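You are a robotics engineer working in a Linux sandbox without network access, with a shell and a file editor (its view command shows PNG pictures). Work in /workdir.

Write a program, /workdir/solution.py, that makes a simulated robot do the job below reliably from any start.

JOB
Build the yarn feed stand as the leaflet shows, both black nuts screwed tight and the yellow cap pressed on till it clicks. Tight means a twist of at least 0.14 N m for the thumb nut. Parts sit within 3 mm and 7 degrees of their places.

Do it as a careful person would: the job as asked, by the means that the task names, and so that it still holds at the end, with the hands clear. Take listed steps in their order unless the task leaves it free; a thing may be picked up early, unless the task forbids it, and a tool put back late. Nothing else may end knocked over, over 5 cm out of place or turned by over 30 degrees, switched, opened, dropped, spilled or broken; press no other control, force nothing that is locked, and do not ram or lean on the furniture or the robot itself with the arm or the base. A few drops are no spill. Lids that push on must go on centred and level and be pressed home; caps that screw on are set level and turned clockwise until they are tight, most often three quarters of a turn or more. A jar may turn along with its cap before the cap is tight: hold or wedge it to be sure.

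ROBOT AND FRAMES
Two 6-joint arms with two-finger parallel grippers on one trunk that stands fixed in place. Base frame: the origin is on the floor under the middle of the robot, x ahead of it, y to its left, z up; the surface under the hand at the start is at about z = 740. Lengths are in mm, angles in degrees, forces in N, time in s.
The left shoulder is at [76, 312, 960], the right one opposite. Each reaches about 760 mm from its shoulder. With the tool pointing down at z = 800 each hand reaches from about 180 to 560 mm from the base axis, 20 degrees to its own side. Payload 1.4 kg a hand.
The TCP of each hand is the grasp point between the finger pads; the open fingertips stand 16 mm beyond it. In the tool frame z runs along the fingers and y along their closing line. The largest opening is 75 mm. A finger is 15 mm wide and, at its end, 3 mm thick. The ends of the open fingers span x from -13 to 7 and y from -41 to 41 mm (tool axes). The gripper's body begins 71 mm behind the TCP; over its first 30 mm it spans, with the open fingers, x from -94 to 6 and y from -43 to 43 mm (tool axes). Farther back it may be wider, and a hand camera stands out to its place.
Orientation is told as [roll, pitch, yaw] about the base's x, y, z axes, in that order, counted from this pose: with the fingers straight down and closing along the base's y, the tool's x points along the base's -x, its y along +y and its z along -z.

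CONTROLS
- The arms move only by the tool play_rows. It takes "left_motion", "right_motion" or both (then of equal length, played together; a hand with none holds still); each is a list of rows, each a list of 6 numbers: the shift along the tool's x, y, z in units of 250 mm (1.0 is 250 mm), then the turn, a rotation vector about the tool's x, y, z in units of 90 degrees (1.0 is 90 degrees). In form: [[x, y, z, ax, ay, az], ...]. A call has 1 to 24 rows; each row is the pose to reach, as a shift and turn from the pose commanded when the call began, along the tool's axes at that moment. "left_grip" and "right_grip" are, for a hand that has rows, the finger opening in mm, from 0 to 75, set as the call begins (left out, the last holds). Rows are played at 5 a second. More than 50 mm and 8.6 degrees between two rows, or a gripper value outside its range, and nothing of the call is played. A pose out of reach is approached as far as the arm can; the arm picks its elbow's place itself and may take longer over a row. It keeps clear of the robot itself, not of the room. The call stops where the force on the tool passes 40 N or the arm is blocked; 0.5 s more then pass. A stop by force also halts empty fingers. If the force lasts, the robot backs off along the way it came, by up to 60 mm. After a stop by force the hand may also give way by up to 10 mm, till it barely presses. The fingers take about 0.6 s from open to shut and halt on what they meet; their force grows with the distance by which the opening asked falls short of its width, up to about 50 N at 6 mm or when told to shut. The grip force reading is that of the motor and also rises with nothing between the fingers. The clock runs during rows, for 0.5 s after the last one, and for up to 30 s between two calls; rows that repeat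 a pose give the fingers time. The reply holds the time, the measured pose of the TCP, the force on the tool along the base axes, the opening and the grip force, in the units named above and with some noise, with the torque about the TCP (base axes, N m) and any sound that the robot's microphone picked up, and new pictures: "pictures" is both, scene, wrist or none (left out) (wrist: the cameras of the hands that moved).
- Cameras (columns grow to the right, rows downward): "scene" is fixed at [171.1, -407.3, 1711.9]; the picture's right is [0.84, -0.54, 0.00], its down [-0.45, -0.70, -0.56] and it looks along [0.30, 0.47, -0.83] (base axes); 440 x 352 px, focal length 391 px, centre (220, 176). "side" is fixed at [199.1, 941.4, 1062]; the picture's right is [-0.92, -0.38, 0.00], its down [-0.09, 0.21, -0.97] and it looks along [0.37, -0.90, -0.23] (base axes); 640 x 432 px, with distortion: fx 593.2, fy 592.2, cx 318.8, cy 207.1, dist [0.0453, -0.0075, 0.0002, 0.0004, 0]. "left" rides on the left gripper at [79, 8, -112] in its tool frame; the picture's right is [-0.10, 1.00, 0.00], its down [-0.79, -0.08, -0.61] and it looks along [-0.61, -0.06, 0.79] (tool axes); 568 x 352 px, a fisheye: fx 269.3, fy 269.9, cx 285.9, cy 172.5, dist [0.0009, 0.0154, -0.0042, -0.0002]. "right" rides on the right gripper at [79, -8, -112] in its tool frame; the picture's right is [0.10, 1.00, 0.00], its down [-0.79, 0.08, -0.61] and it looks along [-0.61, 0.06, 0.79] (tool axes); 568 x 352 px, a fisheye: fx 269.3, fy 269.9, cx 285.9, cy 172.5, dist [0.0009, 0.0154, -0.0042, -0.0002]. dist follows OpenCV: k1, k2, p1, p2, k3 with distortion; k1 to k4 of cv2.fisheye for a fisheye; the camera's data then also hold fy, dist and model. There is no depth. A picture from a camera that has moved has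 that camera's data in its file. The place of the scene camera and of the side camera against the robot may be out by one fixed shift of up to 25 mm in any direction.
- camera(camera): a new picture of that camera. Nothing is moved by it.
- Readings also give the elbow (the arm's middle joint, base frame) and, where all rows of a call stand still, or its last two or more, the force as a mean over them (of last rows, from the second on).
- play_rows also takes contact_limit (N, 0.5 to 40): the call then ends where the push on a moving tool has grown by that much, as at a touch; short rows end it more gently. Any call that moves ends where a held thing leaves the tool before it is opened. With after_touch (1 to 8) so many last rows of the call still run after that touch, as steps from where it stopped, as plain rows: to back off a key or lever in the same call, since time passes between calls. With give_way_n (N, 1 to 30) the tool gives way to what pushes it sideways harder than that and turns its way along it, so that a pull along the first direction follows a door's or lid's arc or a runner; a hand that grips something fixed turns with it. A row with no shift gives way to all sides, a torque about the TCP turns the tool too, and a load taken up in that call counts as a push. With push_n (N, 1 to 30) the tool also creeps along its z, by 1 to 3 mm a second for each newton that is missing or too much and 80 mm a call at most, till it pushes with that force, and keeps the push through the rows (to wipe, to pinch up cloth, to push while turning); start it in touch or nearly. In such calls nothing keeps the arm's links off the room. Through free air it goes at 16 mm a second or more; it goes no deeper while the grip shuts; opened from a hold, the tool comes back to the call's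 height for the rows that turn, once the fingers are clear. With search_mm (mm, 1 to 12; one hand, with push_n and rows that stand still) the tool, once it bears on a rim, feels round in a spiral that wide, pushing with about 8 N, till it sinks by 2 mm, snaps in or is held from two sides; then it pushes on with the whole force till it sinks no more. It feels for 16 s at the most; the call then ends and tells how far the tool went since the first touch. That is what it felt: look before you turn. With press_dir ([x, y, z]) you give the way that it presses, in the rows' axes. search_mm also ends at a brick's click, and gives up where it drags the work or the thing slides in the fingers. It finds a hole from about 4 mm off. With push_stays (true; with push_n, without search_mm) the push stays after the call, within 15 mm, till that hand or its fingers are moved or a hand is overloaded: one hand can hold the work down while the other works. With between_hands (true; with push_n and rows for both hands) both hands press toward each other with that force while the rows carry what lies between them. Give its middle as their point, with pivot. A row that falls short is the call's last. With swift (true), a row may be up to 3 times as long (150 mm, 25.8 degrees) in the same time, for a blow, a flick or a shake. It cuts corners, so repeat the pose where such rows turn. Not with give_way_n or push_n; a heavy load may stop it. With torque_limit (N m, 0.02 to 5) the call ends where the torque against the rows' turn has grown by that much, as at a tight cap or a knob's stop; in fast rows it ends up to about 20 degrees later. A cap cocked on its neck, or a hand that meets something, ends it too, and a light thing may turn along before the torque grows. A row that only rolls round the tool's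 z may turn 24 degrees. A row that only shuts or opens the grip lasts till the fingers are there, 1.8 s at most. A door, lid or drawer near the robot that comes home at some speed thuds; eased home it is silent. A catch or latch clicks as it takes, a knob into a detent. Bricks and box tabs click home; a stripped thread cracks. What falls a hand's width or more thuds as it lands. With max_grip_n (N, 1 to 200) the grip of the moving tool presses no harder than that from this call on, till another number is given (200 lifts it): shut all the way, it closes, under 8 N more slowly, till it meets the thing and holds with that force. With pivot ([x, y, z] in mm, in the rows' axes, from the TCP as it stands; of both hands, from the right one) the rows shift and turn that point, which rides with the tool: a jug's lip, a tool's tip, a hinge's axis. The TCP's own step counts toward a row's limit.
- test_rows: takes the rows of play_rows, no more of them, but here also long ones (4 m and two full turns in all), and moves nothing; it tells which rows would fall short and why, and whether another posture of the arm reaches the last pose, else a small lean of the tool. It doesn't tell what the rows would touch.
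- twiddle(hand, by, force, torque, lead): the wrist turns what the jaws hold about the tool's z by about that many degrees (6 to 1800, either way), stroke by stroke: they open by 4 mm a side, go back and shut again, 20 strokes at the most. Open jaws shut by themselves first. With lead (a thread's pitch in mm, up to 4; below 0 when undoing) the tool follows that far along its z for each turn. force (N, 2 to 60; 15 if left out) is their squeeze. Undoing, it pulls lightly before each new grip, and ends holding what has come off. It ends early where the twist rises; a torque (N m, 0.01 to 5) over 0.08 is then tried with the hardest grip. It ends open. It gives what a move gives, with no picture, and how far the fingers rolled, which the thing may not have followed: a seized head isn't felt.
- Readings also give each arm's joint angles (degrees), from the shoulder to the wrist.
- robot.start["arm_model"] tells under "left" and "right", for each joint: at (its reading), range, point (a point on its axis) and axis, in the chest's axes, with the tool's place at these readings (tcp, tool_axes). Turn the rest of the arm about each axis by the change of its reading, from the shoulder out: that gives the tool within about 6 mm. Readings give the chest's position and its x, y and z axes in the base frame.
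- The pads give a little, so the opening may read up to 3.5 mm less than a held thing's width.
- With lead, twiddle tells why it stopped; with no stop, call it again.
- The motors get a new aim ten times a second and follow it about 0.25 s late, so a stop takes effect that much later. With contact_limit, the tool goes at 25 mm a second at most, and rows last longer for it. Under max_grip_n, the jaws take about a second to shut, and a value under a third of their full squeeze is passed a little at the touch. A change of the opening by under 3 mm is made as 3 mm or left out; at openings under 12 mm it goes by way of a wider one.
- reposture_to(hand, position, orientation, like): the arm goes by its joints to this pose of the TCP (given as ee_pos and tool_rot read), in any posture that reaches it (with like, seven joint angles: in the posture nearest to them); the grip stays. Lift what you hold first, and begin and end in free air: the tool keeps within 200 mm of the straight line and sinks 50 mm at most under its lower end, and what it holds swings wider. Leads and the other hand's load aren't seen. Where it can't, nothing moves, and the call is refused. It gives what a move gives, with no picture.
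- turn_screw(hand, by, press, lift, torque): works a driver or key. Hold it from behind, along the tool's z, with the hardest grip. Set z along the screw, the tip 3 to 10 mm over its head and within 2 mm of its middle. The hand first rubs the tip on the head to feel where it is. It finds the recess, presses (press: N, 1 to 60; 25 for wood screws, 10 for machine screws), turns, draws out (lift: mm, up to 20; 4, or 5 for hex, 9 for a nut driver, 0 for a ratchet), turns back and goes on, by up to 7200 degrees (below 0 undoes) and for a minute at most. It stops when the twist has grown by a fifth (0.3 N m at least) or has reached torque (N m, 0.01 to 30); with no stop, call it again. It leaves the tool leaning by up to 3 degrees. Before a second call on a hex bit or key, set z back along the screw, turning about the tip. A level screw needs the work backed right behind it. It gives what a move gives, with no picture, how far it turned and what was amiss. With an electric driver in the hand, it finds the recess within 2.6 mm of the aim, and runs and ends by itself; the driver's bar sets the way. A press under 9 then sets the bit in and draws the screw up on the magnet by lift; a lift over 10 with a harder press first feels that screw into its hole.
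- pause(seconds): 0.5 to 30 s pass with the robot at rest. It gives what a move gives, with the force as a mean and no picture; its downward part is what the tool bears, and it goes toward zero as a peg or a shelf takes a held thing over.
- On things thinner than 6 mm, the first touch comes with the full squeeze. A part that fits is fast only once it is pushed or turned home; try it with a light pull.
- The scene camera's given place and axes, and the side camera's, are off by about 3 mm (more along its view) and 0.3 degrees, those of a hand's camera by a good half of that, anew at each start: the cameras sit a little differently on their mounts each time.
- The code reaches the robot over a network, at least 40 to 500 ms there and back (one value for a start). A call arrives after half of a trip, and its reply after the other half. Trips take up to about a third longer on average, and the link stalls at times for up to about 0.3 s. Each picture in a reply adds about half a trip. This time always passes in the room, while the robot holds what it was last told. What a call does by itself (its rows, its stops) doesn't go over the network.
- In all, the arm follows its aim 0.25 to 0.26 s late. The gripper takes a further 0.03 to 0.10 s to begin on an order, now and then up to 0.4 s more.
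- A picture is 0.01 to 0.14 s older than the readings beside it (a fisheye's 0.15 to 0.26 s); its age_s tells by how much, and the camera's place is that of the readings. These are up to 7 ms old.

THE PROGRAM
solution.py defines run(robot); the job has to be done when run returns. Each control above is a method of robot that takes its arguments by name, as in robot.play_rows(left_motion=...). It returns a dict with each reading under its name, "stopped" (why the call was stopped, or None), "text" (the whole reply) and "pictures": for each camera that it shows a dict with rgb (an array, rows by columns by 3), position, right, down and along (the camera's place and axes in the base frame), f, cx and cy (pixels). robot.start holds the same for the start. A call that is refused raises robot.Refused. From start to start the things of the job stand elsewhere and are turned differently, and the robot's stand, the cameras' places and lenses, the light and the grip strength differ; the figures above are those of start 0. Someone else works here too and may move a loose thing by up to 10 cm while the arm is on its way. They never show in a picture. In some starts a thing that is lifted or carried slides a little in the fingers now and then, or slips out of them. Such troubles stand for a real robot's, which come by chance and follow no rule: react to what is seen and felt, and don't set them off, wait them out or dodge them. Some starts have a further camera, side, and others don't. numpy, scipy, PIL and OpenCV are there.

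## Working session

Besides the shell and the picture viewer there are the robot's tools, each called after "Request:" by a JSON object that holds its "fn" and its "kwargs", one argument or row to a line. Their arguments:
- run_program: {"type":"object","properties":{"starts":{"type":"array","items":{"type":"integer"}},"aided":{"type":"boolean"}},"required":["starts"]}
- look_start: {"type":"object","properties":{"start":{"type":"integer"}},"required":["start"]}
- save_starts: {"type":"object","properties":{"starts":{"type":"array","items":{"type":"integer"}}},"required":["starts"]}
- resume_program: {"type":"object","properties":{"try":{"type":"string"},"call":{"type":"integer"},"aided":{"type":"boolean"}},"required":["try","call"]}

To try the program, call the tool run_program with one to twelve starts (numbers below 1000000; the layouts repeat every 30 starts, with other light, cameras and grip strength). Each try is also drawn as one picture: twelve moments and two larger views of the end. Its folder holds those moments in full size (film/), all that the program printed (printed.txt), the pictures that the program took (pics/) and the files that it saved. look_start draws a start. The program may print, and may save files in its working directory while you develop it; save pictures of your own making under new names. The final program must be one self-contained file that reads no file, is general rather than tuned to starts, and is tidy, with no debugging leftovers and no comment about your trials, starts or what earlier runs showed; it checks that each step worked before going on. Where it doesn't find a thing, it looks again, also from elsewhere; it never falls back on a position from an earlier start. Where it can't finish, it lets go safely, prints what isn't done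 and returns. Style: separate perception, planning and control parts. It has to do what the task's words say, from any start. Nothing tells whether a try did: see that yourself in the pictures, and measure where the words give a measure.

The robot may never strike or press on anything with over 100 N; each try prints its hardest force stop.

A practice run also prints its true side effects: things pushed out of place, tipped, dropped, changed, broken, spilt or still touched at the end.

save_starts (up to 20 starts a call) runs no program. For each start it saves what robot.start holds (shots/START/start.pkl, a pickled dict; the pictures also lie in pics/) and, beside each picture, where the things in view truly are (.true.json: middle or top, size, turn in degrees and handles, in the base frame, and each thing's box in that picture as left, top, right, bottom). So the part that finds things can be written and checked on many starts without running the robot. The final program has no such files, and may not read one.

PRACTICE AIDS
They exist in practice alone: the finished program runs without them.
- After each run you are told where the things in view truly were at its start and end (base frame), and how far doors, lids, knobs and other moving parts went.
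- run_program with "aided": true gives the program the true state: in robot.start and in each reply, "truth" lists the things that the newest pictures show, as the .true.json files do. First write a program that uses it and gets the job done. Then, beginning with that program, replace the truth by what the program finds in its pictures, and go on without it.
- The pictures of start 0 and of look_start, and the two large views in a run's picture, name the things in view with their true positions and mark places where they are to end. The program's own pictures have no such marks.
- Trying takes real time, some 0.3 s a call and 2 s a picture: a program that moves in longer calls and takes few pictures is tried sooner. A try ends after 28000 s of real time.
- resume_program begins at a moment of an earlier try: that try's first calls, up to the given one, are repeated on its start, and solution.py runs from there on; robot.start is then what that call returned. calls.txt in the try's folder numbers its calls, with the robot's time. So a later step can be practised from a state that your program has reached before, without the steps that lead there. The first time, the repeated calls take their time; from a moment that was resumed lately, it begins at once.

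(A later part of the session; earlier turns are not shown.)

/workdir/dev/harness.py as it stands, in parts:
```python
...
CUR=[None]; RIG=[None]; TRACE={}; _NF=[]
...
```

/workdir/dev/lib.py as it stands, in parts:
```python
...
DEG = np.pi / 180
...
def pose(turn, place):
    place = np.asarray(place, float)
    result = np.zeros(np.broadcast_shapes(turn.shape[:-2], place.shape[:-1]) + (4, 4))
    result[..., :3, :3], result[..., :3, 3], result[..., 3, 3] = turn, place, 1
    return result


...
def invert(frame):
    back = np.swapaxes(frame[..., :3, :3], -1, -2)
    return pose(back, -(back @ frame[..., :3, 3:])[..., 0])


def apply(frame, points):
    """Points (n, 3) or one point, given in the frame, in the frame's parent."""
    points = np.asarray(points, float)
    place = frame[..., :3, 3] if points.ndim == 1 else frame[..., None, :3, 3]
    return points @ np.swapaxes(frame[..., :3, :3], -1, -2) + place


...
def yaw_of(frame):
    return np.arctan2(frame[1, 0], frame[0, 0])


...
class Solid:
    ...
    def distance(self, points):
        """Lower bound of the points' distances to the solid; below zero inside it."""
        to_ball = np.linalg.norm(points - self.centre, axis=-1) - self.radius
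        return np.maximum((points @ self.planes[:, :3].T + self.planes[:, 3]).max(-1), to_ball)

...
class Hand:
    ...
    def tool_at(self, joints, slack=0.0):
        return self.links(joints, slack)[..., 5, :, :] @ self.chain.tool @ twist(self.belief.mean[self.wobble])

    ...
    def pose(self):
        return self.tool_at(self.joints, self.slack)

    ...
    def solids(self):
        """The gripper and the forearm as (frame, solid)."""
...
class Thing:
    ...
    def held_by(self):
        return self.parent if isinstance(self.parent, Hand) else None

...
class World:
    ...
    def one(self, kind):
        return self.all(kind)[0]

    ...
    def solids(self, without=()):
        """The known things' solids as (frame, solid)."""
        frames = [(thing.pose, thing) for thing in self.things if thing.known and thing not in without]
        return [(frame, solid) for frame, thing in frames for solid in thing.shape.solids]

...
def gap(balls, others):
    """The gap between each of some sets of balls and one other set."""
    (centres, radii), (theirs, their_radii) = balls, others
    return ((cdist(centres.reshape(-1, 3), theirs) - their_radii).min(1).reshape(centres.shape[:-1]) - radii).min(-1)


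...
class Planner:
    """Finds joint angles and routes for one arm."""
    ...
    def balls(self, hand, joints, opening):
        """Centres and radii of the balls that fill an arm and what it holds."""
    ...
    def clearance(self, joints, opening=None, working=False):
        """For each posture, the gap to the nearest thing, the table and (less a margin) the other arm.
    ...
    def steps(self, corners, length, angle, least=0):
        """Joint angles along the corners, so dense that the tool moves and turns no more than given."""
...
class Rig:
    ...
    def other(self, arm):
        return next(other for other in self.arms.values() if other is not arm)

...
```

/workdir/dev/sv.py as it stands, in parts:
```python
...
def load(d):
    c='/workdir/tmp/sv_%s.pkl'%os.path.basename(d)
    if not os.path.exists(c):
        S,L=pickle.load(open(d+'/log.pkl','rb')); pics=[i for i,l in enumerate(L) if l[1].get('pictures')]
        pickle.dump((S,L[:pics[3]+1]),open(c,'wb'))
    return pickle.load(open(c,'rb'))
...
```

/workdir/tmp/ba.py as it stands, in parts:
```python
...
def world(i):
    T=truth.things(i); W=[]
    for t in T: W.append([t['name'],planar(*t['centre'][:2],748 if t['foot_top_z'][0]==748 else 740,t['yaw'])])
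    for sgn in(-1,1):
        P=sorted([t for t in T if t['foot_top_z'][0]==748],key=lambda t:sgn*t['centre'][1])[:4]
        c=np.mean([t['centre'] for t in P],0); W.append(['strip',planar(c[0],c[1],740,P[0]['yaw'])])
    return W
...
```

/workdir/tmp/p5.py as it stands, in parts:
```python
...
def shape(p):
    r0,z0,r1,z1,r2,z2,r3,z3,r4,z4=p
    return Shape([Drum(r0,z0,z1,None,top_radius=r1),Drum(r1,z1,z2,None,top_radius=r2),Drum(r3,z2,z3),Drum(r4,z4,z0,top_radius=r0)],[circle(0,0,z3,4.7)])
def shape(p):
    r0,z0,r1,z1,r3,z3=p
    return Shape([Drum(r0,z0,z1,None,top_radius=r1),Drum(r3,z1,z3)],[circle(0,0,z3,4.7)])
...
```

Request:
{"fn": "run_program", "kwargs": {
  "starts": [330,333,335,342,344,346,350,353],
  "aided": true
}}

```text
start 330: the program ran to its end; ended at 480 s after 198 calls; force stops 0; side effects: none; picture: runs/032_start330/film.png
truly, at the start (base frame, mm): feed stand base middle [494.0, 27.0, 779.0], turned -89.0 degrees; tension disc middle [480.0, 360.0, 752.0], turned -96.0 degrees; wax ring middle [469.0, 250.0, 754.0], turned -96.0 degrees; brass weight middle [486.0, 414.0, 753.0], turned -96.0 degrees; cone seat middle [590.0, 250.0, 745.0], turned -100.0 degrees; yarn cone middle [734.0, -234.0, 785.0], turned -63.0 degrees; tension disc middle [488.0, -258.0, 752.0], turned -90.0 degrees; wax ring middle [488.0, -148.0, 754.0], turned -90.0 degrees; brass weight middle [488.0, -313.0, 753.0], turned -90.0 degrees; cone seat middle [606.0, -158.0, 745.0], turned -90.0 degrees; yarn cone middle [650.0, 165.0, 785.0], turned -128.0 degrees; square mast middle [735.0, -97.0, 837.0], turned -106.0 degrees; guide bar middle [593.0, 416.0, 747.0], turned -96.0 degrees; thumb nut middle [475.0, 305.0, 754.0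], turned -96.0 degrees; thumb nut middle [488.0, -203.0, 754.0], turned -90.0 degrees; mast cap middle [431.0, -228.0, 748.0], turned -71.0 degrees
truly, at the end (base frame, mm): feed stand base middle [494.0, 27.0, 779.0], turned -89.0 degrees; tension disc middle [480.0, 360.0, 752.0], turned -96.0 degrees; wax ring middle [469.0, 250.0, 754.0], turned -96.0 degrees; brass weight middle [486.0, 414.0, 753.0], turned -96.0 degrees; cone seat middle [590.0, 250.0, 745.0], turned -100.0 degrees; yarn cone middle [734.0, -234.0, 785.0], turned -63.0 degrees; tension disc middle [488.0, -258.0, 752.0], turned -90.0 degrees; wax ring middle [488.0, -148.0, 754.0], turned -90.0 degrees; brass weight middle [488.0, -313.0, 753.0], turned -90.0 degrees; cone seat middle [606.0, -158.0, 745.0], turned -90.0 degrees; yarn cone middle [650.0, 165.0, 785.0], turned -128.0 degrees; square mast middle [529.0, 27.0, 845.0], turned -89.0 degrees; guide bar middle [529.0, 27.0, 921.0], turned 91.0 degrees; thumb nut middle [475.0, 305.0, 754.0], turned -96.0 degrees; thumb nut middle [488.0, -203.0, 754.0], turned -90.0 degrees; mast cap middle [529.0, 27.0, 936.0], turned -49.0 degrees
guide bar: forced

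start 333: the program ran to its end; ended at 628 s after 291 calls; force stops 0; side effects: none; picture: runs/032_start333/film.png
truly, at the start (base frame, mm): feed stand base middle [515.0, 32.0, 779.0], turned -93.0 degrees; tension disc middle [352.0, 301.0, 752.0], turned -114.0 degrees; wax ring middle [308.0, 200.0, 754.0], turned -114.0 degrees; brass weight middle [374.0, 352.0, 753.0], turned -114.0 degrees; cone seat middle [488.0, 266.0, 745.0], turned -65.0 degrees; yarn cone middle [556.0, -343.0, 785.0], turned -125.0 degrees; tension disc middle [371.0, -209.0, 752.0], turned -90.0 degrees; wax ring middle [372.0, -99.0, 754.0], turned -90.0 degrees; brass weight middle [371.0, -264.0, 753.0], turned -90.0 degrees; cone seat middle [512.0, -198.0, 745.0], turned -74.0 degrees; yarn cone middle [645.0, 280.0, 785.0], turned -72.0 degrees; square mast middle [694.0, -180.0, 837.0], turned -104.0 degrees; guide bar middle [513.0, 423.0, 747.0], turned -101.0 degrees; thumb nut middle [330.0, 251.0, 754.0], turned -114.0 degrees; thumb nut middle [372.0, -154.0, 754.0], turned -90.0 degrees; mast cap middle [573.0, -274.0, 748.0], turned -76.0 degrees
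truly, at the end (base frame, mm): feed stand base middle [515.0, 32.0, 779.0], turned -93.0 degrees; tension disc middle [352.0, 301.0, 752.0], turned -114.0 degrees; wax ring middle [308.0, 200.0, 754.0], turned -114.0 degrees; brass weight middle [374.0, 352.0, 753.0], turned -114.0 degrees; cone seat middle [488.0, 266.0, 745.0], turned -65.0 degrees; yarn cone middle [556.0, -343.0, 785.0], turned -125.0 degrees; tension disc middle [371.0, -209.0, 752.0], turned -90.0 degrees; wax ring middle [371.0, -99.0, 754.0], turned -90.0 degrees; brass weight middle [371.0, -264.0, 753.0], turned -90.0 degrees; cone seat middle [512.0, -198.0, 745.0], turned -74.0 degrees; yarn cone middle [645.0, 280.0, 785.0], turned -72.0 degrees; square mast middle [550.0, 30.0, 846.0], turned -93.0 degrees; guide bar middle [427.0, 30.0, 747.0], turned 88.0 degrees; thumb nut middle [330.0, 251.0, 754.0], turned -114.0 degrees; thumb nut middle [371.0, -154.0, 754.0], turned -90.0 degrees; mast cap middle [573.0, -274.0, 748.0], turned -76.0 degrees
guide bar: forced
guide bar: the right arm did not finish a move: stopped in row 24 (left hand): the held thing left the tool; the commanded pose is now the measured one
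guide bar: the fingers did not get the guide bar
guide bar: the fingers did not get the guide bar
guide bar: the fingers did not get the guide bar
guide bar: the fingers did not get the guide bar
guide bar: the fingers did not get the guide bar
guide bar: the fingers did not get the guide bar
guide bar: the fingers did not get the guide bar
guide bar: the fingers did not get the guide bar
guide bar: the fingers did not get the guide bar
guide bar: the fingers did not get the guide bar
GAVE UP the guide bar could not be fitted

start 335: the program ran to its end; ended at 464 s after 187 calls; force stops 0; side effects: none; picture: runs/032_start335/film.png
truly, at the start (base frame, mm): feed stand base middle [505.0, 30.0, 779.0], turned -90.0 degrees; tension disc middle [431.0, 339.0, 752.0], turned -125.0 degrees; wax ring middle [368.0, 248.0, 754.0], turned -125.0 degrees; brass weight middle [462.0, 384.0, 753.0], turned -125.0 degrees; cone seat middle [631.0, 170.0, 745.0], turned -97.0 degrees; yarn cone middle [661.0, -297.0, 785.0], turned -85.0 degrees; tension disc middle [453.0, -256.0, 752.0], turned -61.0 degrees; wax ring middle [400.0, -160.0, 754.0], turned -61.0 degrees; brass weight middle [480.0, -304.0, 753.0], turned -61.0 degrees; cone seat middle [589.0, -185.0, 745.0], turned -107.0 degrees; yarn cone middle [644.0, 262.0, 785.0], turned -98.0 degrees; square mast middle [689.0, -181.0, 837.0], turned -70.0 degrees; guide bar middle [556.0, 377.0, 747.0], turned -77.0 degrees; thumb nut middle [399.0, 293.0, 754.0], turned -125.0 degrees; thumb nut middle [427.0, -208.0, 754.0], turned -61.0 degrees; mast cap middle [550.0, -266.0, 748.0], turned -126.0 degrees
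truly, at the end (base frame, mm): feed stand base middle [505.0, 30.0, 779.0], turned -90.0 degrees; tension disc middle [431.0, 339.0, 752.0], turned -125.0 degrees; wax ring middle [368.0, 248.0, 754.0], turned -125.0 degrees; brass weight middle [462.0, 384.0, 753.0], turned -125.0 degrees; cone seat middle [631.0, 170.0, 745.0], turned -97.0 degrees; yarn cone middle [661.0, -297.0, 785.0], turned -85.0 degrees; tension disc middle [453.0, -256.0, 752.0], turned -61.0 degrees; wax ring middle [400.0, -160.0, 754.0], turned -61.0 degrees; brass weight middle [480.0, -304.0, 753.0], turned -61.0 degrees; cone seat middle [589.0, -185.0, 745.0], turned -107.0 degrees; yarn cone middle [644.0, 262.0, 785.0], turned -98.0 degrees; square mast middle [540.0, 30.0, 845.0], turned -90.0 degrees; guide bar middle [540.0, 30.0, 921.0], turned 91.0 degrees; thumb nut middle [399.0, 293.0, 754.0], turned -125.0 degrees; thumb nut middle [427.0, -208.0, 754.0], turned -61.0 degrees; mast cap middle [540.0, 30.0, 936.0], turned -96.0 degrees
guide bar: forced

start 342: the program ran to its end; ended at 438 s after 194 calls; force stops 0; side effects: none; picture: runs/032_start342/film.png
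truly, at the start (base frame, mm): feed stand base middle [508.0, 27.0, 779.0], turned -96.0 degrees; tension disc middle [458.0, 348.0, 752.0], turned -107.0 degrees; wax ring middle [425.0, 243.0, 754.0], turned -107.0 degrees; brass weight middle [474.0, 400.0, 753.0], turned -107.0 degrees; cone seat middle [560.0, 215.0, 745.0], turned -90.0 degrees; yarn cone middle [696.0, -218.0, 785.0], turned -113.0 degrees; tension disc middle [443.0, -296.0, 752.0], turned -105.0 degrees; wax ring middle [471.0, -190.0, 754.0], turned -105.0 degrees; brass weight middle [429.0, -349.0, 753.0], turned -105.0 degrees; cone seat middle [568.0, -193.0, 745.0], turned -120.0 degrees; yarn cone middle [637.0, 242.0, 785.0], turned -87.0 degrees; square mast middle [719.0, -100.0, 837.0], turned -108.0 degrees; guide bar middle [590.0, 411.0, 747.0], turned -91.0 degrees; thumb nut middle [442.0, 295.0, 754.0], turned -107.0 degrees; thumb nut middle [457.0, -243.0, 754.0], turned -105.0 degrees; mast cap middle [571.0, -277.0, 748.0], turned -67.0 degrees
truly, at the end (base frame, mm): feed stand base middle [508.0, 27.0, 779.0], turned -96.0 degrees; tension disc middle [458.0, 348.0, 752.0], turned -107.0 degrees; wax ring middle [425.0, 243.0, 754.0], turned -107.0 degrees; brass weight middle [474.0, 400.0, 753.0], turned -107.0 degrees; cone seat middle [560.0, 215.0, 745.0], turned -90.0 degrees; yarn cone middle [696.0, -218.0, 785.0], turned -113.0 degrees; tension disc middle [443.0, -296.0, 752.0], turned -105.0 degrees; wax ring middle [471.0, -190.0, 754.0], turned -105.0 degrees; brass weight middle [429.0, -349.0, 753.0], turned -105.0 degrees; cone seat middle [568.0, -193.0, 745.0], turned -120.0 degrees; yarn cone middle [637.0, 242.0, 785.0], turned -87.0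 degrees; square mast middle [543.0, 23.0, 845.0], turned -96.0 degrees; guide bar middle [543.0, 23.0, 921.0], turned 83.0 degrees; thumb nut middle [442.0, 295.0, 754.0], turned -107.0 degrees; thumb nut middle [457.0, -243.0, 754.0], turned -105.0 degrees; mast cap middle [543.0, 23.0, 936.0], turned -33.0 degrees
guide bar: forced

start 344: the program ran to its end; ended at 809 s after 277 calls; force stops 0; side effects: none; picture: runs/032_start344/film.png
truly, at the start (base frame, mm): feed stand base middle [505.0, 30.0, 779.0], turned -90.0 degrees; tension disc middle [419.0, 314.0, 752.0], turned -91.0 degrees; wax ring middle [418.0, 204.0, 754.0], turned -91.0 degrees; brass weight middle [420.0, 369.0, 753.0], turned -91.0 degrees; cone seat middle [642.0, 150.0, 745.0], turned -113.0 degrees; yarn cone middle [644.0, -245.0, 785.0], turned -108.0 degrees; tension disc middle [362.0, -135.0, 752.0], turned -72.0 degrees; wax ring middle [329.0, -30.0, 754.0], turned -72.0 degrees; brass weight middle [379.0, -187.0, 753.0], turned -72.0 degrees; cone seat middle [459.0, -164.0, 745.0], turned -94.0 degrees; yarn cone middle [636.0, 292.0, 785.0], turned -78.0 degrees; square mast middle [685.0, -140.0, 837.0], turned -95.0 degrees; guide bar middle [496.0, 300.0, 747.0], turned -86.0 degrees; thumb nut middle [418.0, 259.0, 754.0], turned -91.0 degrees; thumb nut middle [345.0, -83.0, 754.0], turned -72.0 degrees; mast cap middle [601.0, -177.0, 748.0], turned -52.0 degrees
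truly, at the end (base frame, mm): feed stand base middle [505.0, 30.0, 779.0], turned -90.0 degrees; tension disc middle [419.0, 314.0, 752.0], turned -91.0 degrees; wax ring middle [418.0, 204.0, 754.0], turned -91.0 degrees; brass weight middle [420.0, 369.0, 753.0], turned -91.0 degrees; cone seat middle [642.0, 150.0, 745.0], turned -113.0 degrees; yarn cone middle [644.0, -245.0, 785.0], turned -108.0 degrees; tension disc middle [362.0, -135.0, 752.0], turned -72.0 degrees; wax ring middle [329.0, -30.0, 754.0], turned -72.0 degrees; brass weight middle [379.0, -187.0, 753.0], turned -72.0 degrees; cone seat middle [459.0, -164.0, 745.0], turned -94.0 degrees; yarn cone middle [636.0, 292.0, 785.0], turned -78.0 degrees; square mast middle [540.0, 30.0, 845.0], turned -90.0 degrees; guide bar middle [540.0, 30.0, 921.0], turned 90.0 degrees; thumb nut middle [418.0, 259.0, 754.0], turned -91.0 degrees; thumb nut middle [345.0, -83.0, 754.0], turned -72.0 degrees; mast cap middle [540.0, 30.0, 936.0], turned -21.0 degrees
guide bar: forced
guide bar: the bar does not go over the tenon

start 346: the program ran to its end; ended at 235 s after 107 calls; force stops 0; side effects: fs bar is still touched; picture: runs/032_start346/film.png
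truly, at the start (base frame, mm): feed stand base middle [516.0, 29.0, 779.0], turned -94.0 degrees; tension disc middle [404.0, 350.0, 752.0], turned -84.0 degrees; wax ring middle [416.0, 240.0, 754.0], turned -84.0 degrees; brass weight middle [398.0, 404.0, 753.0], turned -84.0 degrees; cone seat middle [643.0, 148.0, 745.0], turned -89.0 degrees; yarn cone middle [626.0, -297.0, 785.0], turned -124.0 degrees; tension disc middle [443.0, -286.0, 752.0], turned -111.0 degrees; wax ring middle [484.0, -184.0, 754.0], turned -111.0 degrees; brass weight middle [423.0, -337.0, 753.0], turned -111.0 degrees; cone seat middle [567.0, -171.0, 745.0], turned -102.0 degrees; yarn cone middle [640.0, 276.0, 785.0], turned -74.0 degrees; square mast middle [674.0, -140.0, 837.0], turned -115.0 degrees; guide bar middle [537.0, 385.0, 747.0], turned -76.0 degrees; thumb nut middle [410.0, 295.0, 754.0], turned -84.0 degrees; thumb nut middle [464.0, -235.0, 754.0], turned -111.0 degrees; mast cap middle [555.0, -280.0, 748.0], turned -80.0 degrees
truly, at the end (base frame, mm): feed stand base middle [516.0, 29.0, 779.0], turned -94.0 degrees; tension disc middle [404.0, 350.0, 752.0], turned -84.0 degrees; wax ring middle [416.0, 240.0, 754.0], turned -84.0 degrees; brass weight middle [398.0, 404.0, 753.0], turned -84.0 degrees; cone seat middle [643.0, 148.0, 745.0], turned -89.0 degrees; yarn cone middle [626.0, -297.0, 785.0], turned -124.0 degrees; tension disc middle [443.0, -286.0, 752.0], turned -111.0 degrees; wax ring middle [484.0, -184.0, 754.0], turned -111.0 degrees; brass weight middle [423.0, -337.0, 753.0], turned -111.0 degrees; cone seat middle [567.0, -171.0, 745.0], turned -102.0 degrees; yarn cone middle [640.0, 276.0, 785.0], turned -74.0 degrees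; square mast middle [550.0, 27.0, 845.0], turned -94.0 degrees; guide bar middle [285.0, -301.0, 1007.0], turned -180.0 degrees; thumb nut middle [410.0, 295.0, 754.0], turned -84.0 degrees; thumb nut middle [464.0, -235.0, 754.0], turned -111.0 degrees; mast cap middle [555.0, -280.0, 748.0], turned -80.0 degrees
guide bar: forced
guide bar: the hands cannot pass on the guide bar with this grip
guide bar: the hands cannot pass on the guide bar with this grip
guide bar: the hands cannot pass on the guide bar with this grip
guide bar: the hands cannot pass on the guide bar with this grip
guide bar: the hands cannot pass on the guide bar with this grip
guide bar: the hands cannot pass on the guide bar with this grip
guide bar: the hands cannot pass on the guide bar with this grip
guide bar: the hands cannot pass on the guide bar with this grip
guide bar: the hands cannot pass on the guide bar with this grip
guide bar: the hands cannot pass on the guide bar with this grip
guide bar: the hands cannot pass on the guide bar with this grip
GAVE UP the guide bar could not be fitted

start 350: the program ran to its end; ended at 420 s after 183 calls; force stops 0; side effects: none; picture: runs/032_start350/film.png
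truly, at the start (base frame, mm): feed stand base middle [504.0, 31.0, 779.0], turned -96.0 degrees; tension disc middle [433.0, 344.0, 752.0], turned -77.0 degrees; wax ring middle [458.0, 237.0, 754.0], turned -77.0 degrees; brass weight middle [420.0, 398.0, 753.0], turned -77.0 degrees; cone seat middle [548.0, 220.0, 745.0], turned -75.0 degrees; yarn cone middle [697.0, -226.0, 785.0], turned -80.0 degrees; tension disc middle [455.0, -267.0, 752.0], turned -75.0 degrees; wax ring middle [427.0, -160.0, 754.0], turned -75.0 degrees; brass weight middle [469.0, -320.0, 753.0], turned -75.0 degrees; cone seat middle [646.0, -90.0, 745.0], turned -90.0 degrees; yarn cone middle [664.0, 240.0, 785.0], turned -105.0 degrees; square mast middle [747.0, -111.0, 837.0], turned -107.0 degrees; guide bar middle [570.0, 394.0, 747.0], turned -96.0 degrees; thumb nut middle [445.0, 291.0, 754.0], turned -77.0 degrees; thumb nut middle [441.0, -213.0, 754.0], turned -75.0 degrees; mast cap middle [583.0, -264.0, 748.0], turned -122.0 degrees
truly, at the end (base frame, mm): feed stand base middle [504.0, 31.0, 779.0], turned -96.0 degrees; tension disc middle [433.0, 344.0, 752.0], turned -77.0 degrees; wax ring middle [458.0, 237.0, 754.0], turned -77.0 degrees; brass weight middle [420.0, 398.0, 753.0], turned -77.0 degrees; cone seat middle [548.0, 220.0, 745.0], turned -75.0 degrees; yarn cone middle [697.0, -226.0, 785.0], turned -80.0 degrees; tension disc middle [455.0, -267.0, 752.0], turned -75.0 degrees; wax ring middle [427.0, -160.0, 754.0], turned -75.0 degrees; brass weight middle [469.0, -320.0, 753.0], turned -75.0 degrees; cone seat middle [646.0, -90.0, 745.0], turned -90.0 degrees; yarn cone middle [664.0, 240.0, 785.0], turned -105.0 degrees; square mast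 middle [539.0, 27.0, 845.0], turned -96.0 degrees; guide bar middle [539.0, 27.0, 921.0], turned -96.0 degrees; thumb nut middle [445.0, 291.0, 754.0], turned -77.0 degrees; thumb nut middle [441.0, -213.0, 754.0], turned -75.0 degrees; mast cap middle [539.0, 27.0, 936.0], turned -86.0 degrees
guide bar: forced

start 353: the program ran to its end; ended at 498 s after 191 calls; force stops 0; side effects: none; picture: runs/032_start353/film.png
truly, at the start (base frame, mm): feed stand base middle [543.0, 31.0, 779.0], turned -89.0 degrees; tension disc middle [379.0, 241.0, 752.0], turned -74.0 degrees; wax ring middle [409.0, 135.0, 754.0], turned -74.0 degrees; brass weight middle [364.0, 294.0, 753.0], turned -74.0 degrees; cone seat middle [508.0, 219.0, 745.0], turned -88.0 degrees; yarn cone middle [649.0, -313.0, 785.0], turned -123.0 degrees; tension disc middle [407.0, -173.0, 752.0], turned -89.0 degrees; wax ring middle [405.0, -63.0, 754.0], turned -89.0 degrees; brass weight middle [409.0, -228.0, 753.0], turned -89.0 degrees; cone seat middle [482.0, -151.0, 745.0], turned -93.0 degrees; yarn cone middle [600.0, 305.0, 785.0], turned -84.0 degrees; square mast middle [752.0, -119.0, 837.0], turned -81.0 degrees; guide bar middle [515.0, 404.0, 747.0], turned -101.0 degrees; thumb nut middle [394.0, 188.0, 754.0], turned -74.0 degrees; thumb nut middle [406.0, -118.0, 754.0], turned -89.0 degrees; mast cap middle [680.0, -235.0, 748.0], turned -109.0 degrees
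truly, at the end (base frame, mm): feed stand base middle [543.0, 31.0, 779.0], turned -89.0 degrees; tension disc middle [379.0, 241.0, 752.0], turned -74.0 degrees; wax ring middle [409.0, 135.0, 754.0], turned -74.0 degrees; brass weight middle [364.0, 294.0, 753.0], turned -74.0 degrees; cone seat middle [508.0, 219.0, 745.0], turned -88.0 degrees; yarn cone middle [649.0, -313.0, 785.0], turned -123.0 degrees; tension disc middle [407.0, -173.0, 752.0], turned -89.0 degrees; wax ring middle [405.0, -63.0, 754.0], turned -89.0 degrees; brass weight middle [409.0, -228.0, 753.0], turned -89.0 degrees; cone seat middle [482.0, -151.0, 745.0], turned -93.0 degrees; yarn cone middle [600.0, 305.0, 785.0], turned -84.0 degrees; square mast middle [578.0, 31.0, 845.0], turned -89.0 degrees; guide bar middle [578.0, 31.0, 921.0], turned -90.0 degrees; thumb nut middle [394.0, 188.0, 754.0], turned -74.0 degrees; thumb nut middle [406.0, -118.0, 754.0], turned -89.0 degrees; mast cap middle [578.0, 31.0, 936.0], turned -80.0 degrees
guide bar: forced
guide bar: a pose is out of the right arm's reach
```

```bash
cd /workdir && sed -n '/forced/,$p' runs/032_start333/notes.txt | cut -c1-170 | head -70; echo; grep -n -B14 -m1 "forced" runs/032_start346/notes.txt | cut -c1-170
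```

```text
[80 196] TROUBLE forced
[84 203] meeting [420.  60. 950.] -80 [32.66  0.   17.41  0.    2.65  0.  ]
[91 224] held guide bar True True [ 41.26   7.54 -32.28] 12.8 0.99
[93 227]   reach [ -0.75   0.89 -25.64] [-0.44  0.08  0.01]
[95 231]   reach [-0.25  0.01  0.68] [0.05 0.14 0.12]
[96 233]   shut 23.7
[99 237] held guide bar True True [36.99 -0.32 -1.04] 23.5 0.74
[100 247] STOPPED stopped in row 24 (left hand): the held thing left the tool; the comma
[100 247] HEARD thud
[102 248] TROUBLE the right arm did not finish a move: stopped in row 24 (left hand): the held thing left the tool; the commanded pose is now the measured one
[104 251] LOST guide bar [420.  55. 931.]
[109 259] search ['guide bar'] [420.26  55.61 740.  ]
[114 273] FOUND guide bar [420.  29. 740.]
[114 273] taker [np.float64(3.6), np.float64(4.4)]
[114 273] plan left guide bar 4
[119 286] take guide bar [-0.01  0.4  -9.  ]
[121 290] take guide bar [-1.2  -0.66 -8.94]
[123 295] take guide bar [-2.15 -1.2  -8.98]
[125 300] take guide bar [-1.9  -0.15 -9.06]
[128 305]   shut True 0.0 [-12.18  -1.82  30.62]
[128 305] TROUBLE the fingers did not get the guide bar
[132 312] taker [np.float64(3.7), np.float64(4.5)]
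[132 312] plan left guide bar 12
[137 321] take guide bar [-1.7   1.58 -9.31]
[139 326] take guide bar [-3.   -0.38 -9.25]
[141 331] take guide bar [-3.93  0.11 -8.95]
[143 336] take guide bar [-3.26 -0.59 -9.21]
[146 341]   shut True 0.0 [ -7.43 -12.22  33.51]
[146 341] TROUBLE the fingers did not get the guide bar
[150 348] taker [np.float64(3.7), np.float64(4.7)]
[150 348] plan left guide bar 12
[153 352] shifted left guide bar [-0.9  4.9 -0.3  0.6  0.4  1.8] 0.53 3
[155 357] take guide bar [ -1.48   0.35 -10.35]
[157 362] take guide bar [-4.16 -1.14 -9.74]
[159 367] take guide bar [-4.19 -0.16 -9.53]
[161 371] take guide bar [-3.09 -0.24 -9.91]
[164 376]   shut True 0.0 [ -7.01 -18.74  33.69]
[164 376] TROUBLE the fingers did not get the guide bar
[168 383] taker [np.float64(3.7), np.float64(4.6)]
[168 383] plan left guide bar 12
[173 393] take guide bar [ -0.47   1.61 -10.49]
[175 397] take guide bar [-3.14 -0.48 -9.89]
[177 402] take guide bar [-4.33 -1.48 -9.64]
[179 407] take guide bar [ -2.72   0.68 -10.03]
[182 412]   shut True 0.0 [ -8.11 -11.66  34.07]
[182 412] TROUBLE the fingers did not get the guide bar
[186 418] taker [np.float64(3.7), np.float64(4.6)]
[186 418] plan left guide bar 12
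[189 423] shifted left guide bar [-0.2  7.6  0.1  0.2  0.1  2.4] 0.50 1
[191 428] take guide bar [  0.09   0.4  -10.14]
[193 433] take guide bar [-3.47 -0.57 -9.44]
[195 437] take guide bar [-3.87  0.8  -9.24]
[197 442] take guide bar [-4.72 -0.51 -9.15]
[200 447]   shut None 0.0 [-6.38 -3.89 33.74]
[200 447] TROUBLE the fingers did not get the guide bar
[204 453] taker [np.float64(3.6), np.float64(4.5)]
[204 453] plan left guide bar 4
[209 463] take guide bar [ 2.17  0.55 -9.79]
[211 467] take guide bar [-1.76 -0.84 -9.05]
[213 472] take guide bar [-2.04 -1.09 -8.97]
[215 477] take guide bar [-2.55 -1.15 -9.21]
[218 482]   shut True 0.0 [-10.59 -12.48  31.15]
[218 482] TROUBLE the fingers did not get the guide bar
[222 488] taker [np.float64(3.7), np.float64(4.6)]
[222 488] plan left guide bar 12
[225 493] shifted left guide bar [0.2 6.4 0.1 0.4 0.1 1.6] 0.55 1
[227 498] take guide bar [  1.17   0.32 -10.11]
[229 503] take guide bar [-2.65 -0.22 -9.46]
[231 508] take guide bar [-1.88 -0.95 -9.63]
[233 512] take guide bar [-2.54 -0.2  -9.44]

20-[45 92] checkpoint guide bar left
21-[45 92] taker [np.float64(1.1)]
22-[45 92] plan left guide bar 4
23-[51 109] take guide bar [ 0.31 -0.88  1.58]
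24-[54 115]   shut True 23.5 [19.26 -0.75 13.75]
25-[56 118]   lifted [-0.21  0.16 19.45] [-0.01  0.01 -0.04]
26-[56 118] meeting [420. 180. 900.] 120 [54.66  2.42  6.45 -0.66  1.82 -1.82]
27-[61 142] held guide bar True True [20.62 -0.55 12.38] 23.5 0.8
28-[63 146]   reach [  0.21   3.08 -25.44] [-0.27  0.21 -0.19]
29-[66 150]   reach [-0.94  0.32  1.53] [ 0.47 -0.23 -0.53]
30-[67 152]   shut 12.9
31-[70 156] held guide bar True True [ 44.28   6.82 -35.25] 12.7 1.01
32-[76 174] held guide bar True True [ 45.63   6.9  -36.23] 12.7 0.96
33-[78 179] held guide bar True True [ 45.06   6.92 -35.97] 12.7 0.48
34:[78 179] TROUBLE forced
```

View /workdir/runs/032_start333/film.png

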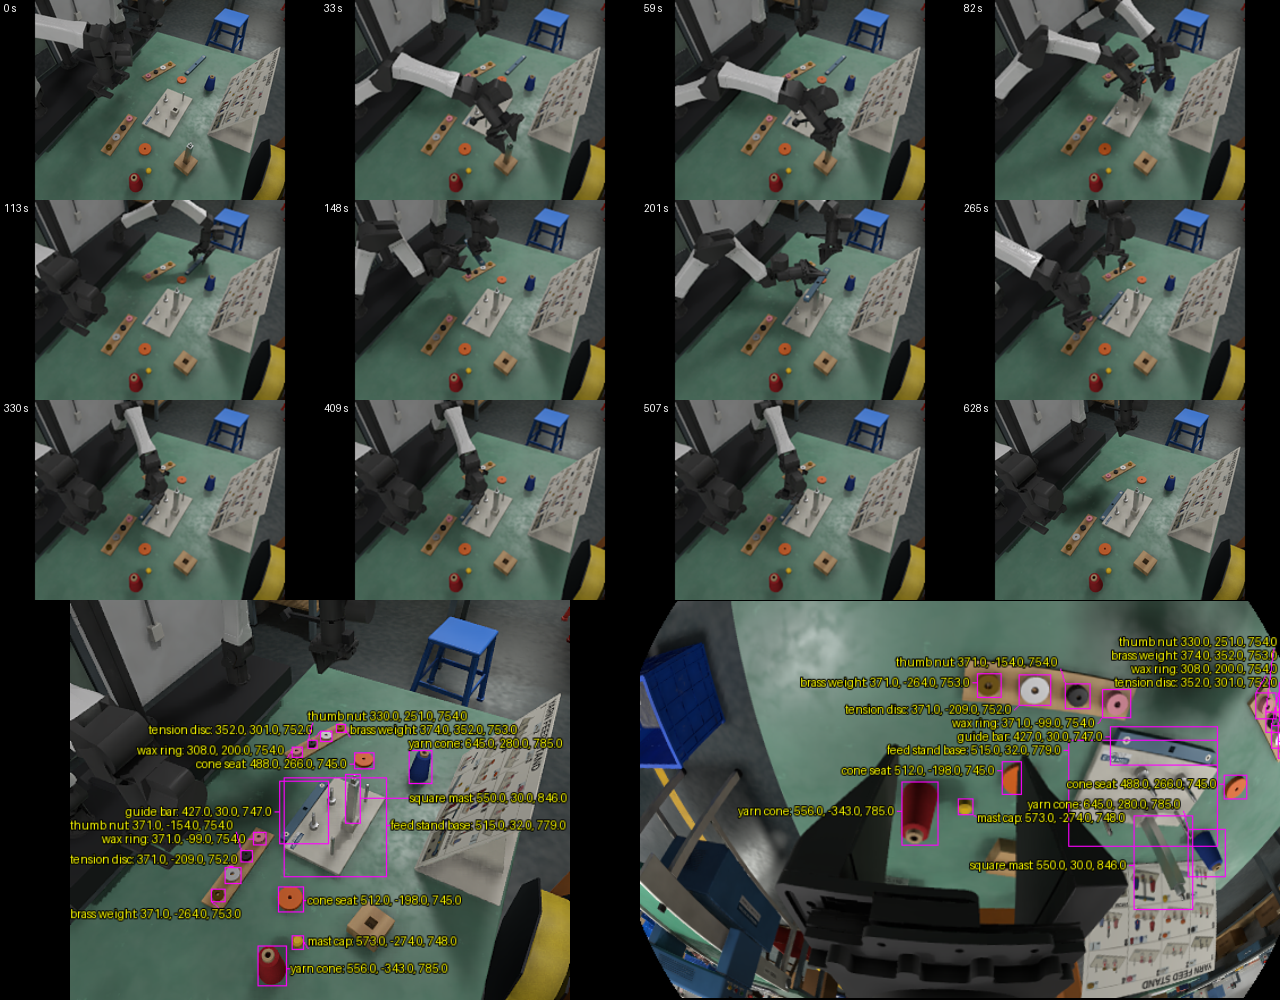

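```bash
cd /workdir && cat dev/ov.py | head -50; cat tmp/dbgf.py; grep -n "guide bar" -A8 src/b_models.py | head -40; grep -n "PLATE_TOP\|SOCKET\b" src/b_models.py | head -5; tail -n 12 runs/032_start333/calls.txt >/dev/null; sed -n 97,104p runs/032_start333/calls.txt | cut -c1-200
```

```text
"""ov.py RUN FROMCK CALL[:side][@x,y,w] ... : replays run from checkpoint and draws the model after each of these calls -> tmp/m.png"""
import sys,glob,pickle,os,time,io
os.environ['OMP_NUM_THREADS']=os.environ['OPENBLAS_NUM_THREADS']='1'
import numpy as np,cv2
d=sorted(glob.glob('/workdir/runs/'+sys.argv[1]+'*'))[-1]
S,LOG=pickle.load(open(d+'/log.pkl','rb'))
G={}; os.makedirs('/tmp/rp',exist_ok=True); os.chdir('/tmp/rp')
exec(compile(open(os.environ.get('SOL',d+'/solution.py')).read(),'solution.py','exec'),G)
ck=int(sys.argv[2]); first=int(open(d+'/first.txt').read()) if os.path.exists(d+'/first.txt') else 0; G['REPLAY']=True
want=[]
for a in sys.argv[3:]:
    a,_,c=a.partition('@'); n,_,s=a.partition(':'); want.append((int(n),s,[int(v) for v in c.split(',')] if c else None))
class End(BaseException): pass
class Fake:
    class Refused(Exception): pass
    start=S; n=at=max(ck,first)
    def __getattr__(s,name):
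        def f(**k):
            while k.get('pictures') and s.n-first<len(LOG) and not LOG[s.n-first][1].get('pictures'): s.n+=1
            if s.n>=max(w[0] for w in want) or s.n-first>=len(LOG): raise End
            if k.get('pictures') or not LOG[s.n-first][1].get('pictures'): s.n+=1
            s.at=s.n; return LOG[s.n-first-1][2]
        return f
if ck:
    import zlib,base64
    G['CKPT']=base64.b64encode(zlib.compress(open(d+'/ck_%d.pkl'%ck,'rb').read()))
ims=[]; fake=Fake()
W=G['World']; sv=W.survey; acc=W.accept
def accept(self,thing,m):
    b=thing.pose; acc(self,thing,m)
    if any(w[0]==fake.n for w in want): print(fake.n,m.view.hand.side,thing.kind,'share %.2f %.2f len %d sur %.0f'%(m.edge_share,m.colour_share,m.length,getattr(m,'surprise',0)),'moved',(G['untwist'](G['invert'](b)@thing.pose)*[1,1,1,57,57,57]).round(1))
W.accept=accept
def survey(self,views):
    r=sv(self,views)
    for view,(n,s,c) in [(v,w) for w in want for v in views]:
        if n==fake.n and s in('',view.hand.side[0]):
            im=(np.clip(view.rgb/1.9,0,1)**.8*255).astype(np.uint8)[...,::-1]
            x,y,w=c or (284,176,568); h=w*352//568; sc=640/w
            x,y=567-x,351-y
            M=np.array([[-sc,0,320+sc*x],[0,-sc,198+sc*y]]); big=cv2.warpAffine(im,M,(640,396),flags=cv2.INTER_CUBIC)
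            for t in self.things:
                if t.known:
                    cam=view.hand.camera; fr=G['invert'](cam)@t.pose
                    others=[(G['invert'](p)@cam,so) for p,so in self.solids([t])+[q for h_ in self.hands.values() for q in h_.solids()]]
                    m=G['Match'](view,t.shape,fr,None,others)
                    for p in view.project(G['apply'](fr,m.edges[:,:3])):
                        cv2.circle(big,tuple((M@np.r_[p,1]*8).astype(int)),6,{True:(0,255,255),False:(0,0,255),None:(255,0,255)}[r.get(t)],-1,cv2.LINE_AA,3)
            cv2.putText(big,'%d %s'%(n,view.hand.side),(5,18),0,.6,(0,255,255),2); ims.append(big)
    return r
W.survey=survey
_fc=Planner.facing
def _f(self,thing,handling,place):
    if thing.kind=='guide bar':
        grip, rest = invert(thing.pose) @ self.hand.pose, place.frame(place.rest)
        print('grip',untwist(grip),grip[:3,3],'z axis',grip[:3,2],'y axis',grip[:3,1])
        there = turned(thing.shape, rest)
        for h in (0,place.tip-place.rest+5):
            tools=shift(z=h)@there@grip
            q,ok=self.solve(tools)
            print(h,np.degrees(q).round(0),ok,self.clearance(q,handling.opening,working=True),self.cost(tools,handling.opening))
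            for i in np.flatnonzero(ok):
                c,r=self.balls(self.hand,q[i][None],handling.opening)
                for t in self.world.standing():
                    d=np.min([s.distance(apply(invert(t.pose),c[0])) for s in t.shape.solids],axis=0)-r
                    d[r==0]=99
                    if d.min()<15: k=d.argmin(); print('   ',t.kind,'%.1f'%d.min(),'ball',apply(invert(tools[i]),c[0,k]),r[k])
        print('limits',np.degrees(self.chain.limits))
    return _fc(self,thing,handling,place)
Planner.facing=_f
_mt=Planner.meeting
def _m(self,giver,thing,handling,place):
    f,g=_mt(self,giver,thing,handling,place)
    there=turned(thing.shape,place.frame(place.rest))
    print('planned',g[:3,3],g[:3,2],g[:3,1],self.placing_cost(there,[g],place,handling.opening))
    c=self.placing_cost(there,handling.grips,place,handling.opening).min(1)
    for i in np.argsort(c)[:16]: gg=handling.grips[i]; print('  opt',gg[:3,3],gg[:3,2],gg[2,1].round(),'%.2f'%c[i])
    return f,g
Planner.meeting=_m
109:    "guide bar": Shape([Box(105, 11.9, 0, 12.9, "slate")],
110-                       [rectangle(0, 0, 12.9, 5.35, 5.35)]
111-                       + [circle(x, 0, 12.9, r) for x in (-89.8, 89.8) for r in (6.5, 2.4)], np.pi),
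112-    "cap": Shape([Drum(10.9, 0, 12.3, "yellow"), Drum(10.9, 12.3, 16.6, "yellow", top_radius=7)], topple=90 * DEG),
113-}
114-FIXTURES = ("base", "strip", "block")
115:WEIGHTS = {"mast": 1.3, "guide bar": 0.85, "red cone": 0.65, "blue cone": 0.65}  # the other parts are light
116:KIT = {"base": 1, "strip": 2, "block": 1, "red cone": 1, "blue cone": 1, "cone seat": 2, "guide bar": 1,
117-       "cap": 1, "wax ring": 2, "tension disc": 2, "thumb nut": 2, "brass weight": 2, "mast": 1}
118-
119-# The gripper in tool axes. A finger's sections are (z, far x, near x, thickness).
120-FINGER_SECTIONS = np.array([(16, -3, 7, 3), (9, -7, 9.5, 3.5), (-19, -28, 10, 7), (-54, -52, 10, 23),
121-                            (-71, -64, 9, 25)], float)
122-FINGERS = [Solid([(x, side * y, z) for z, far, near, thick in sections
123-                  for x in (far - 1, near + 1) for y in (-0.8, thick + 1)])
124-           for side in (-1, 1) for sections in (FINGER_SECTIONS[:3], FINGER_SECTIONS[2:])]
80:SOCKET = (0.0, 35.3)
81:PLATE_TOP, COLLAR_TOP, SHAFT_TOP, POST_TOP, SPINDLE_TOP, SOCKET_TOP = 12.7, 25.3, 61.6, 70.5, 78.5, 43.3
87:    solids = [Box(130, 74.4, 0, PLATE_TOP, "plate"), Box(16, 16, PLATE_TOP, SOCKET_TOP, "plate", SOCKET)]
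89:        solids += [Drum(10.6, PLATE_TOP, COLLAR_TOP, at=at), Drum(3.9, COLLAR_TOP, SHAFT_TOP, at=at),
91:    solids += [Drum(3.9, PLATE_TOP, SPINDLE_TOP - 1, at=at) for at in SPINDLES.values()]
97 234.3 s play_rows
98 236.3 s play_rows
99 237.4 s play_rows
100 246.8 s play_rows
101 247.6 s reposture_to
102 248.5 s reposture_to
103 249.7 s play_rows
104 251.2 s play_rows
```

```bash
cd /workdir && cat > tmp/dbgr.py <<'EOF'
_rt=Planner.route
def _r(self,goal):
    c=_rt(self,goal)
    bar=self.world.one('guide bar')
    if bar.held_by() is self.other and CUR[0].n>=98:
        p=self.steps([self.hand.joints,*c],12,4*DEG)
        print('route',CUR[0].n,self.hand.side,np.degrees(c).round(),self.hand.opening)
        for q in p[:40:2]:
            cen,r=self.balls(self.hand,q[None],self.hand.opening)
            d=bar.shape.solids[0].distance(apply(invert(bar.pose),cen[0]))-r
            th,tr=self.balls(self.other,self.other.joints,self.other.opening)
            print(self.hand.tool_at(q)[:3,3].round(),'bar %.0f'%d.min(),'arm %.0f'%gap((cen[0],r),(th[tr>0],tr[tr>0])),'cl %.0f'%self.clearance(q[None])[0])
        print('bar',bar.pose[:3,3],yaw_of(bar.pose)/DEG)
    return c
Planner.route=_r
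EOF
tail -n 12 dev/ov.py; ls runs/032_start333/ck_*; PRE="$(cat tmp/dbgr.py)" python3 dev/ov.py 032_start333 $(ls runs/032_start333/ck_* | sed 's/.*ck_//;s/.pkl//' | sort -n | sed -n 2p) 99 101 2>&1 | tail -32; python3 - <<'EOF'
import pickle,numpy as np
S,L=pickle.load(open('/workdir/runs/032_start333/log.pkl','rb'))
for n in (97,98,99,100,101):
    r=L[n-1][2]; print(n,L[n-1][0],[ (k,len(v) if isinstance(v,list) else v) for k,v in L[n-1][1].items()],r['right_ee_pos'],r['left_ee_pos'],r['left_gripper_width'],r['right_ft_force'])
EOF
```

```text
                        cv2.circle(big,tuple((M@np.r_[p,1]*8).astype(int)),6,{True:(0,255,255),False:(0,0,255),None:(255,0,255)}[r.get(t)],-1,cv2.LINE_AA,3)
            cv2.putText(big,'%d %s'%(n,view.hand.side),(5,18),0,.6,(0,255,255),2); ims.append(big)
    return r
W.survey=survey
G.update(S0=S,L0=LOG,ck0=ck,first0=first)
if os.environ.get('PRE'): exec(os.environ['PRE'],G)
try: G['run'](fake)
except End: pass
cols=2
while len(ims)%cols: ims.append(ims[0]*0)
if ims: cv2.imwrite('/workdir/tmp/m.png',np.vstack([np.hstack(ims[i:i+cols]) for i in range(0,len(ims),cols)]))
if os.environ.get('POST'): G['LOG']=LOG; exec(os.environ['POST'],G)
runs/032_start333/ck_12.pkl
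runs/032_start333/ck_44.pkl
99 left tension disc share 0.98 0.96 len 70 sur 1 moved [-0. -0.  0.  0.  0.  0.]
99 right tension disc share 0.82 0.92 len 91 sur 2 moved [ 0. -0. -0.  0.  0.  0.]
99 right thumb nut share 0.98 0.80 len 81 sur 0 moved [0. 0. 0. 0. 0. 0.]
99 left thumb nut share 0.92 1.00 len 43 sur 1 moved [ 0. -0.  0.  0.  0.  0.]
99 left brass weight share 0.97 1.00 len 73 sur 1 moved [-0. -0.  0.  0.  0.  0.]
99 right brass weight share 0.95 0.99 len 76 sur 1 moved [ 0. -0. -0.  0.  0.  0.]
99 left mast share 0.88 0.50 len 559 sur 1 moved [ 0. -0.  0. -0.  0. -0.]
route 99 right [[ 57.  33. 139. -85.  97. -93.]
 [ 39.  16. 129.  21. 101. -40.]
 [ -1.   7.  95.  74.  99.  -2.]
 [  0.   5. 100.  70.  90.   0.]] 43.8
[386.  75. 941.] bar 9 arm 25 cl -9
[395.  69. 923.] bar -8 arm 22 cl -6
[402.  60. 906.] bar 5 arm 17 cl -2
[407.  50. 890.] bar 10 arm 14 cl 1
[411.  37. 875.] bar 13 arm 18 cl 4
[413.  23. 861.] bar 18 arm 27 cl 9
[413.   8. 848.] bar 21 arm 34 cl 12
[411.  -9. 837.] bar 26 arm 39 cl 15
[407. -26. 827.] bar 30 arm 44 cl 17
[401. -45. 819.] bar 34 arm 44 cl 20
[393. -64. 813.] bar 38 arm 48 cl 22
[384. -83. 809.] bar 41 arm 55 cl 22
[ 373. -102.  807.] bar 42 arm 65 cl 21
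[ 361. -122.  807.] bar 45 arm 77 cl 26
[ 348. -141.  809.] bar 50 arm 91 cl 36
[ 333. -160.  813.] bar 55 arm 105 cl 41
[ 341. -173.  826.] bar 51 arm 102 cl 46
[ 349. -187.  839.] bar 58 arm 102 cl 52
[ 354. -202.  853.] bar 66 arm 103 cl 59
[ 359. -217.  868.] bar 72 arm 110 cl 65
bar [418.62  58.51 939.79] -79.87190681158783
97 play_rows [('right_grip', 44.0), ('right_motion', 2)] [404.3, 108.9, 964.5] [423.0, 25.0, 957.1] 23.5 [-1.3, -0.7, 2.2]
98 play_rows [('right_motion', 7)] [378.3, 77.2, 957.6] [422.9, 25.0, 956.8] 23.5 [1.4, 1.2, -3.0]
99 play_rows [('pictures', 'wrist'), ('left_motion', 2), ('right_motion', 2)] [378.1, 77.1, 957.7] [422.8, 25.0, 956.7] 23.5 [1.3, 2.4, -2.0]
100 play_rows [('right_motion', 24)] [417.3, 20.6, 876.8] [424.5, 21.4, 948.3] 0.0 [1.0, 0.9, 0.0]
101 reposture_to [('hand', 'left'), ('position', 3), ('orientation', 3), ('like', 7)] [417.0, 21.1, 876.8] [424.5, 21.9, 948.1] 0.0 [-0.9, -0.4, 0.1]
```

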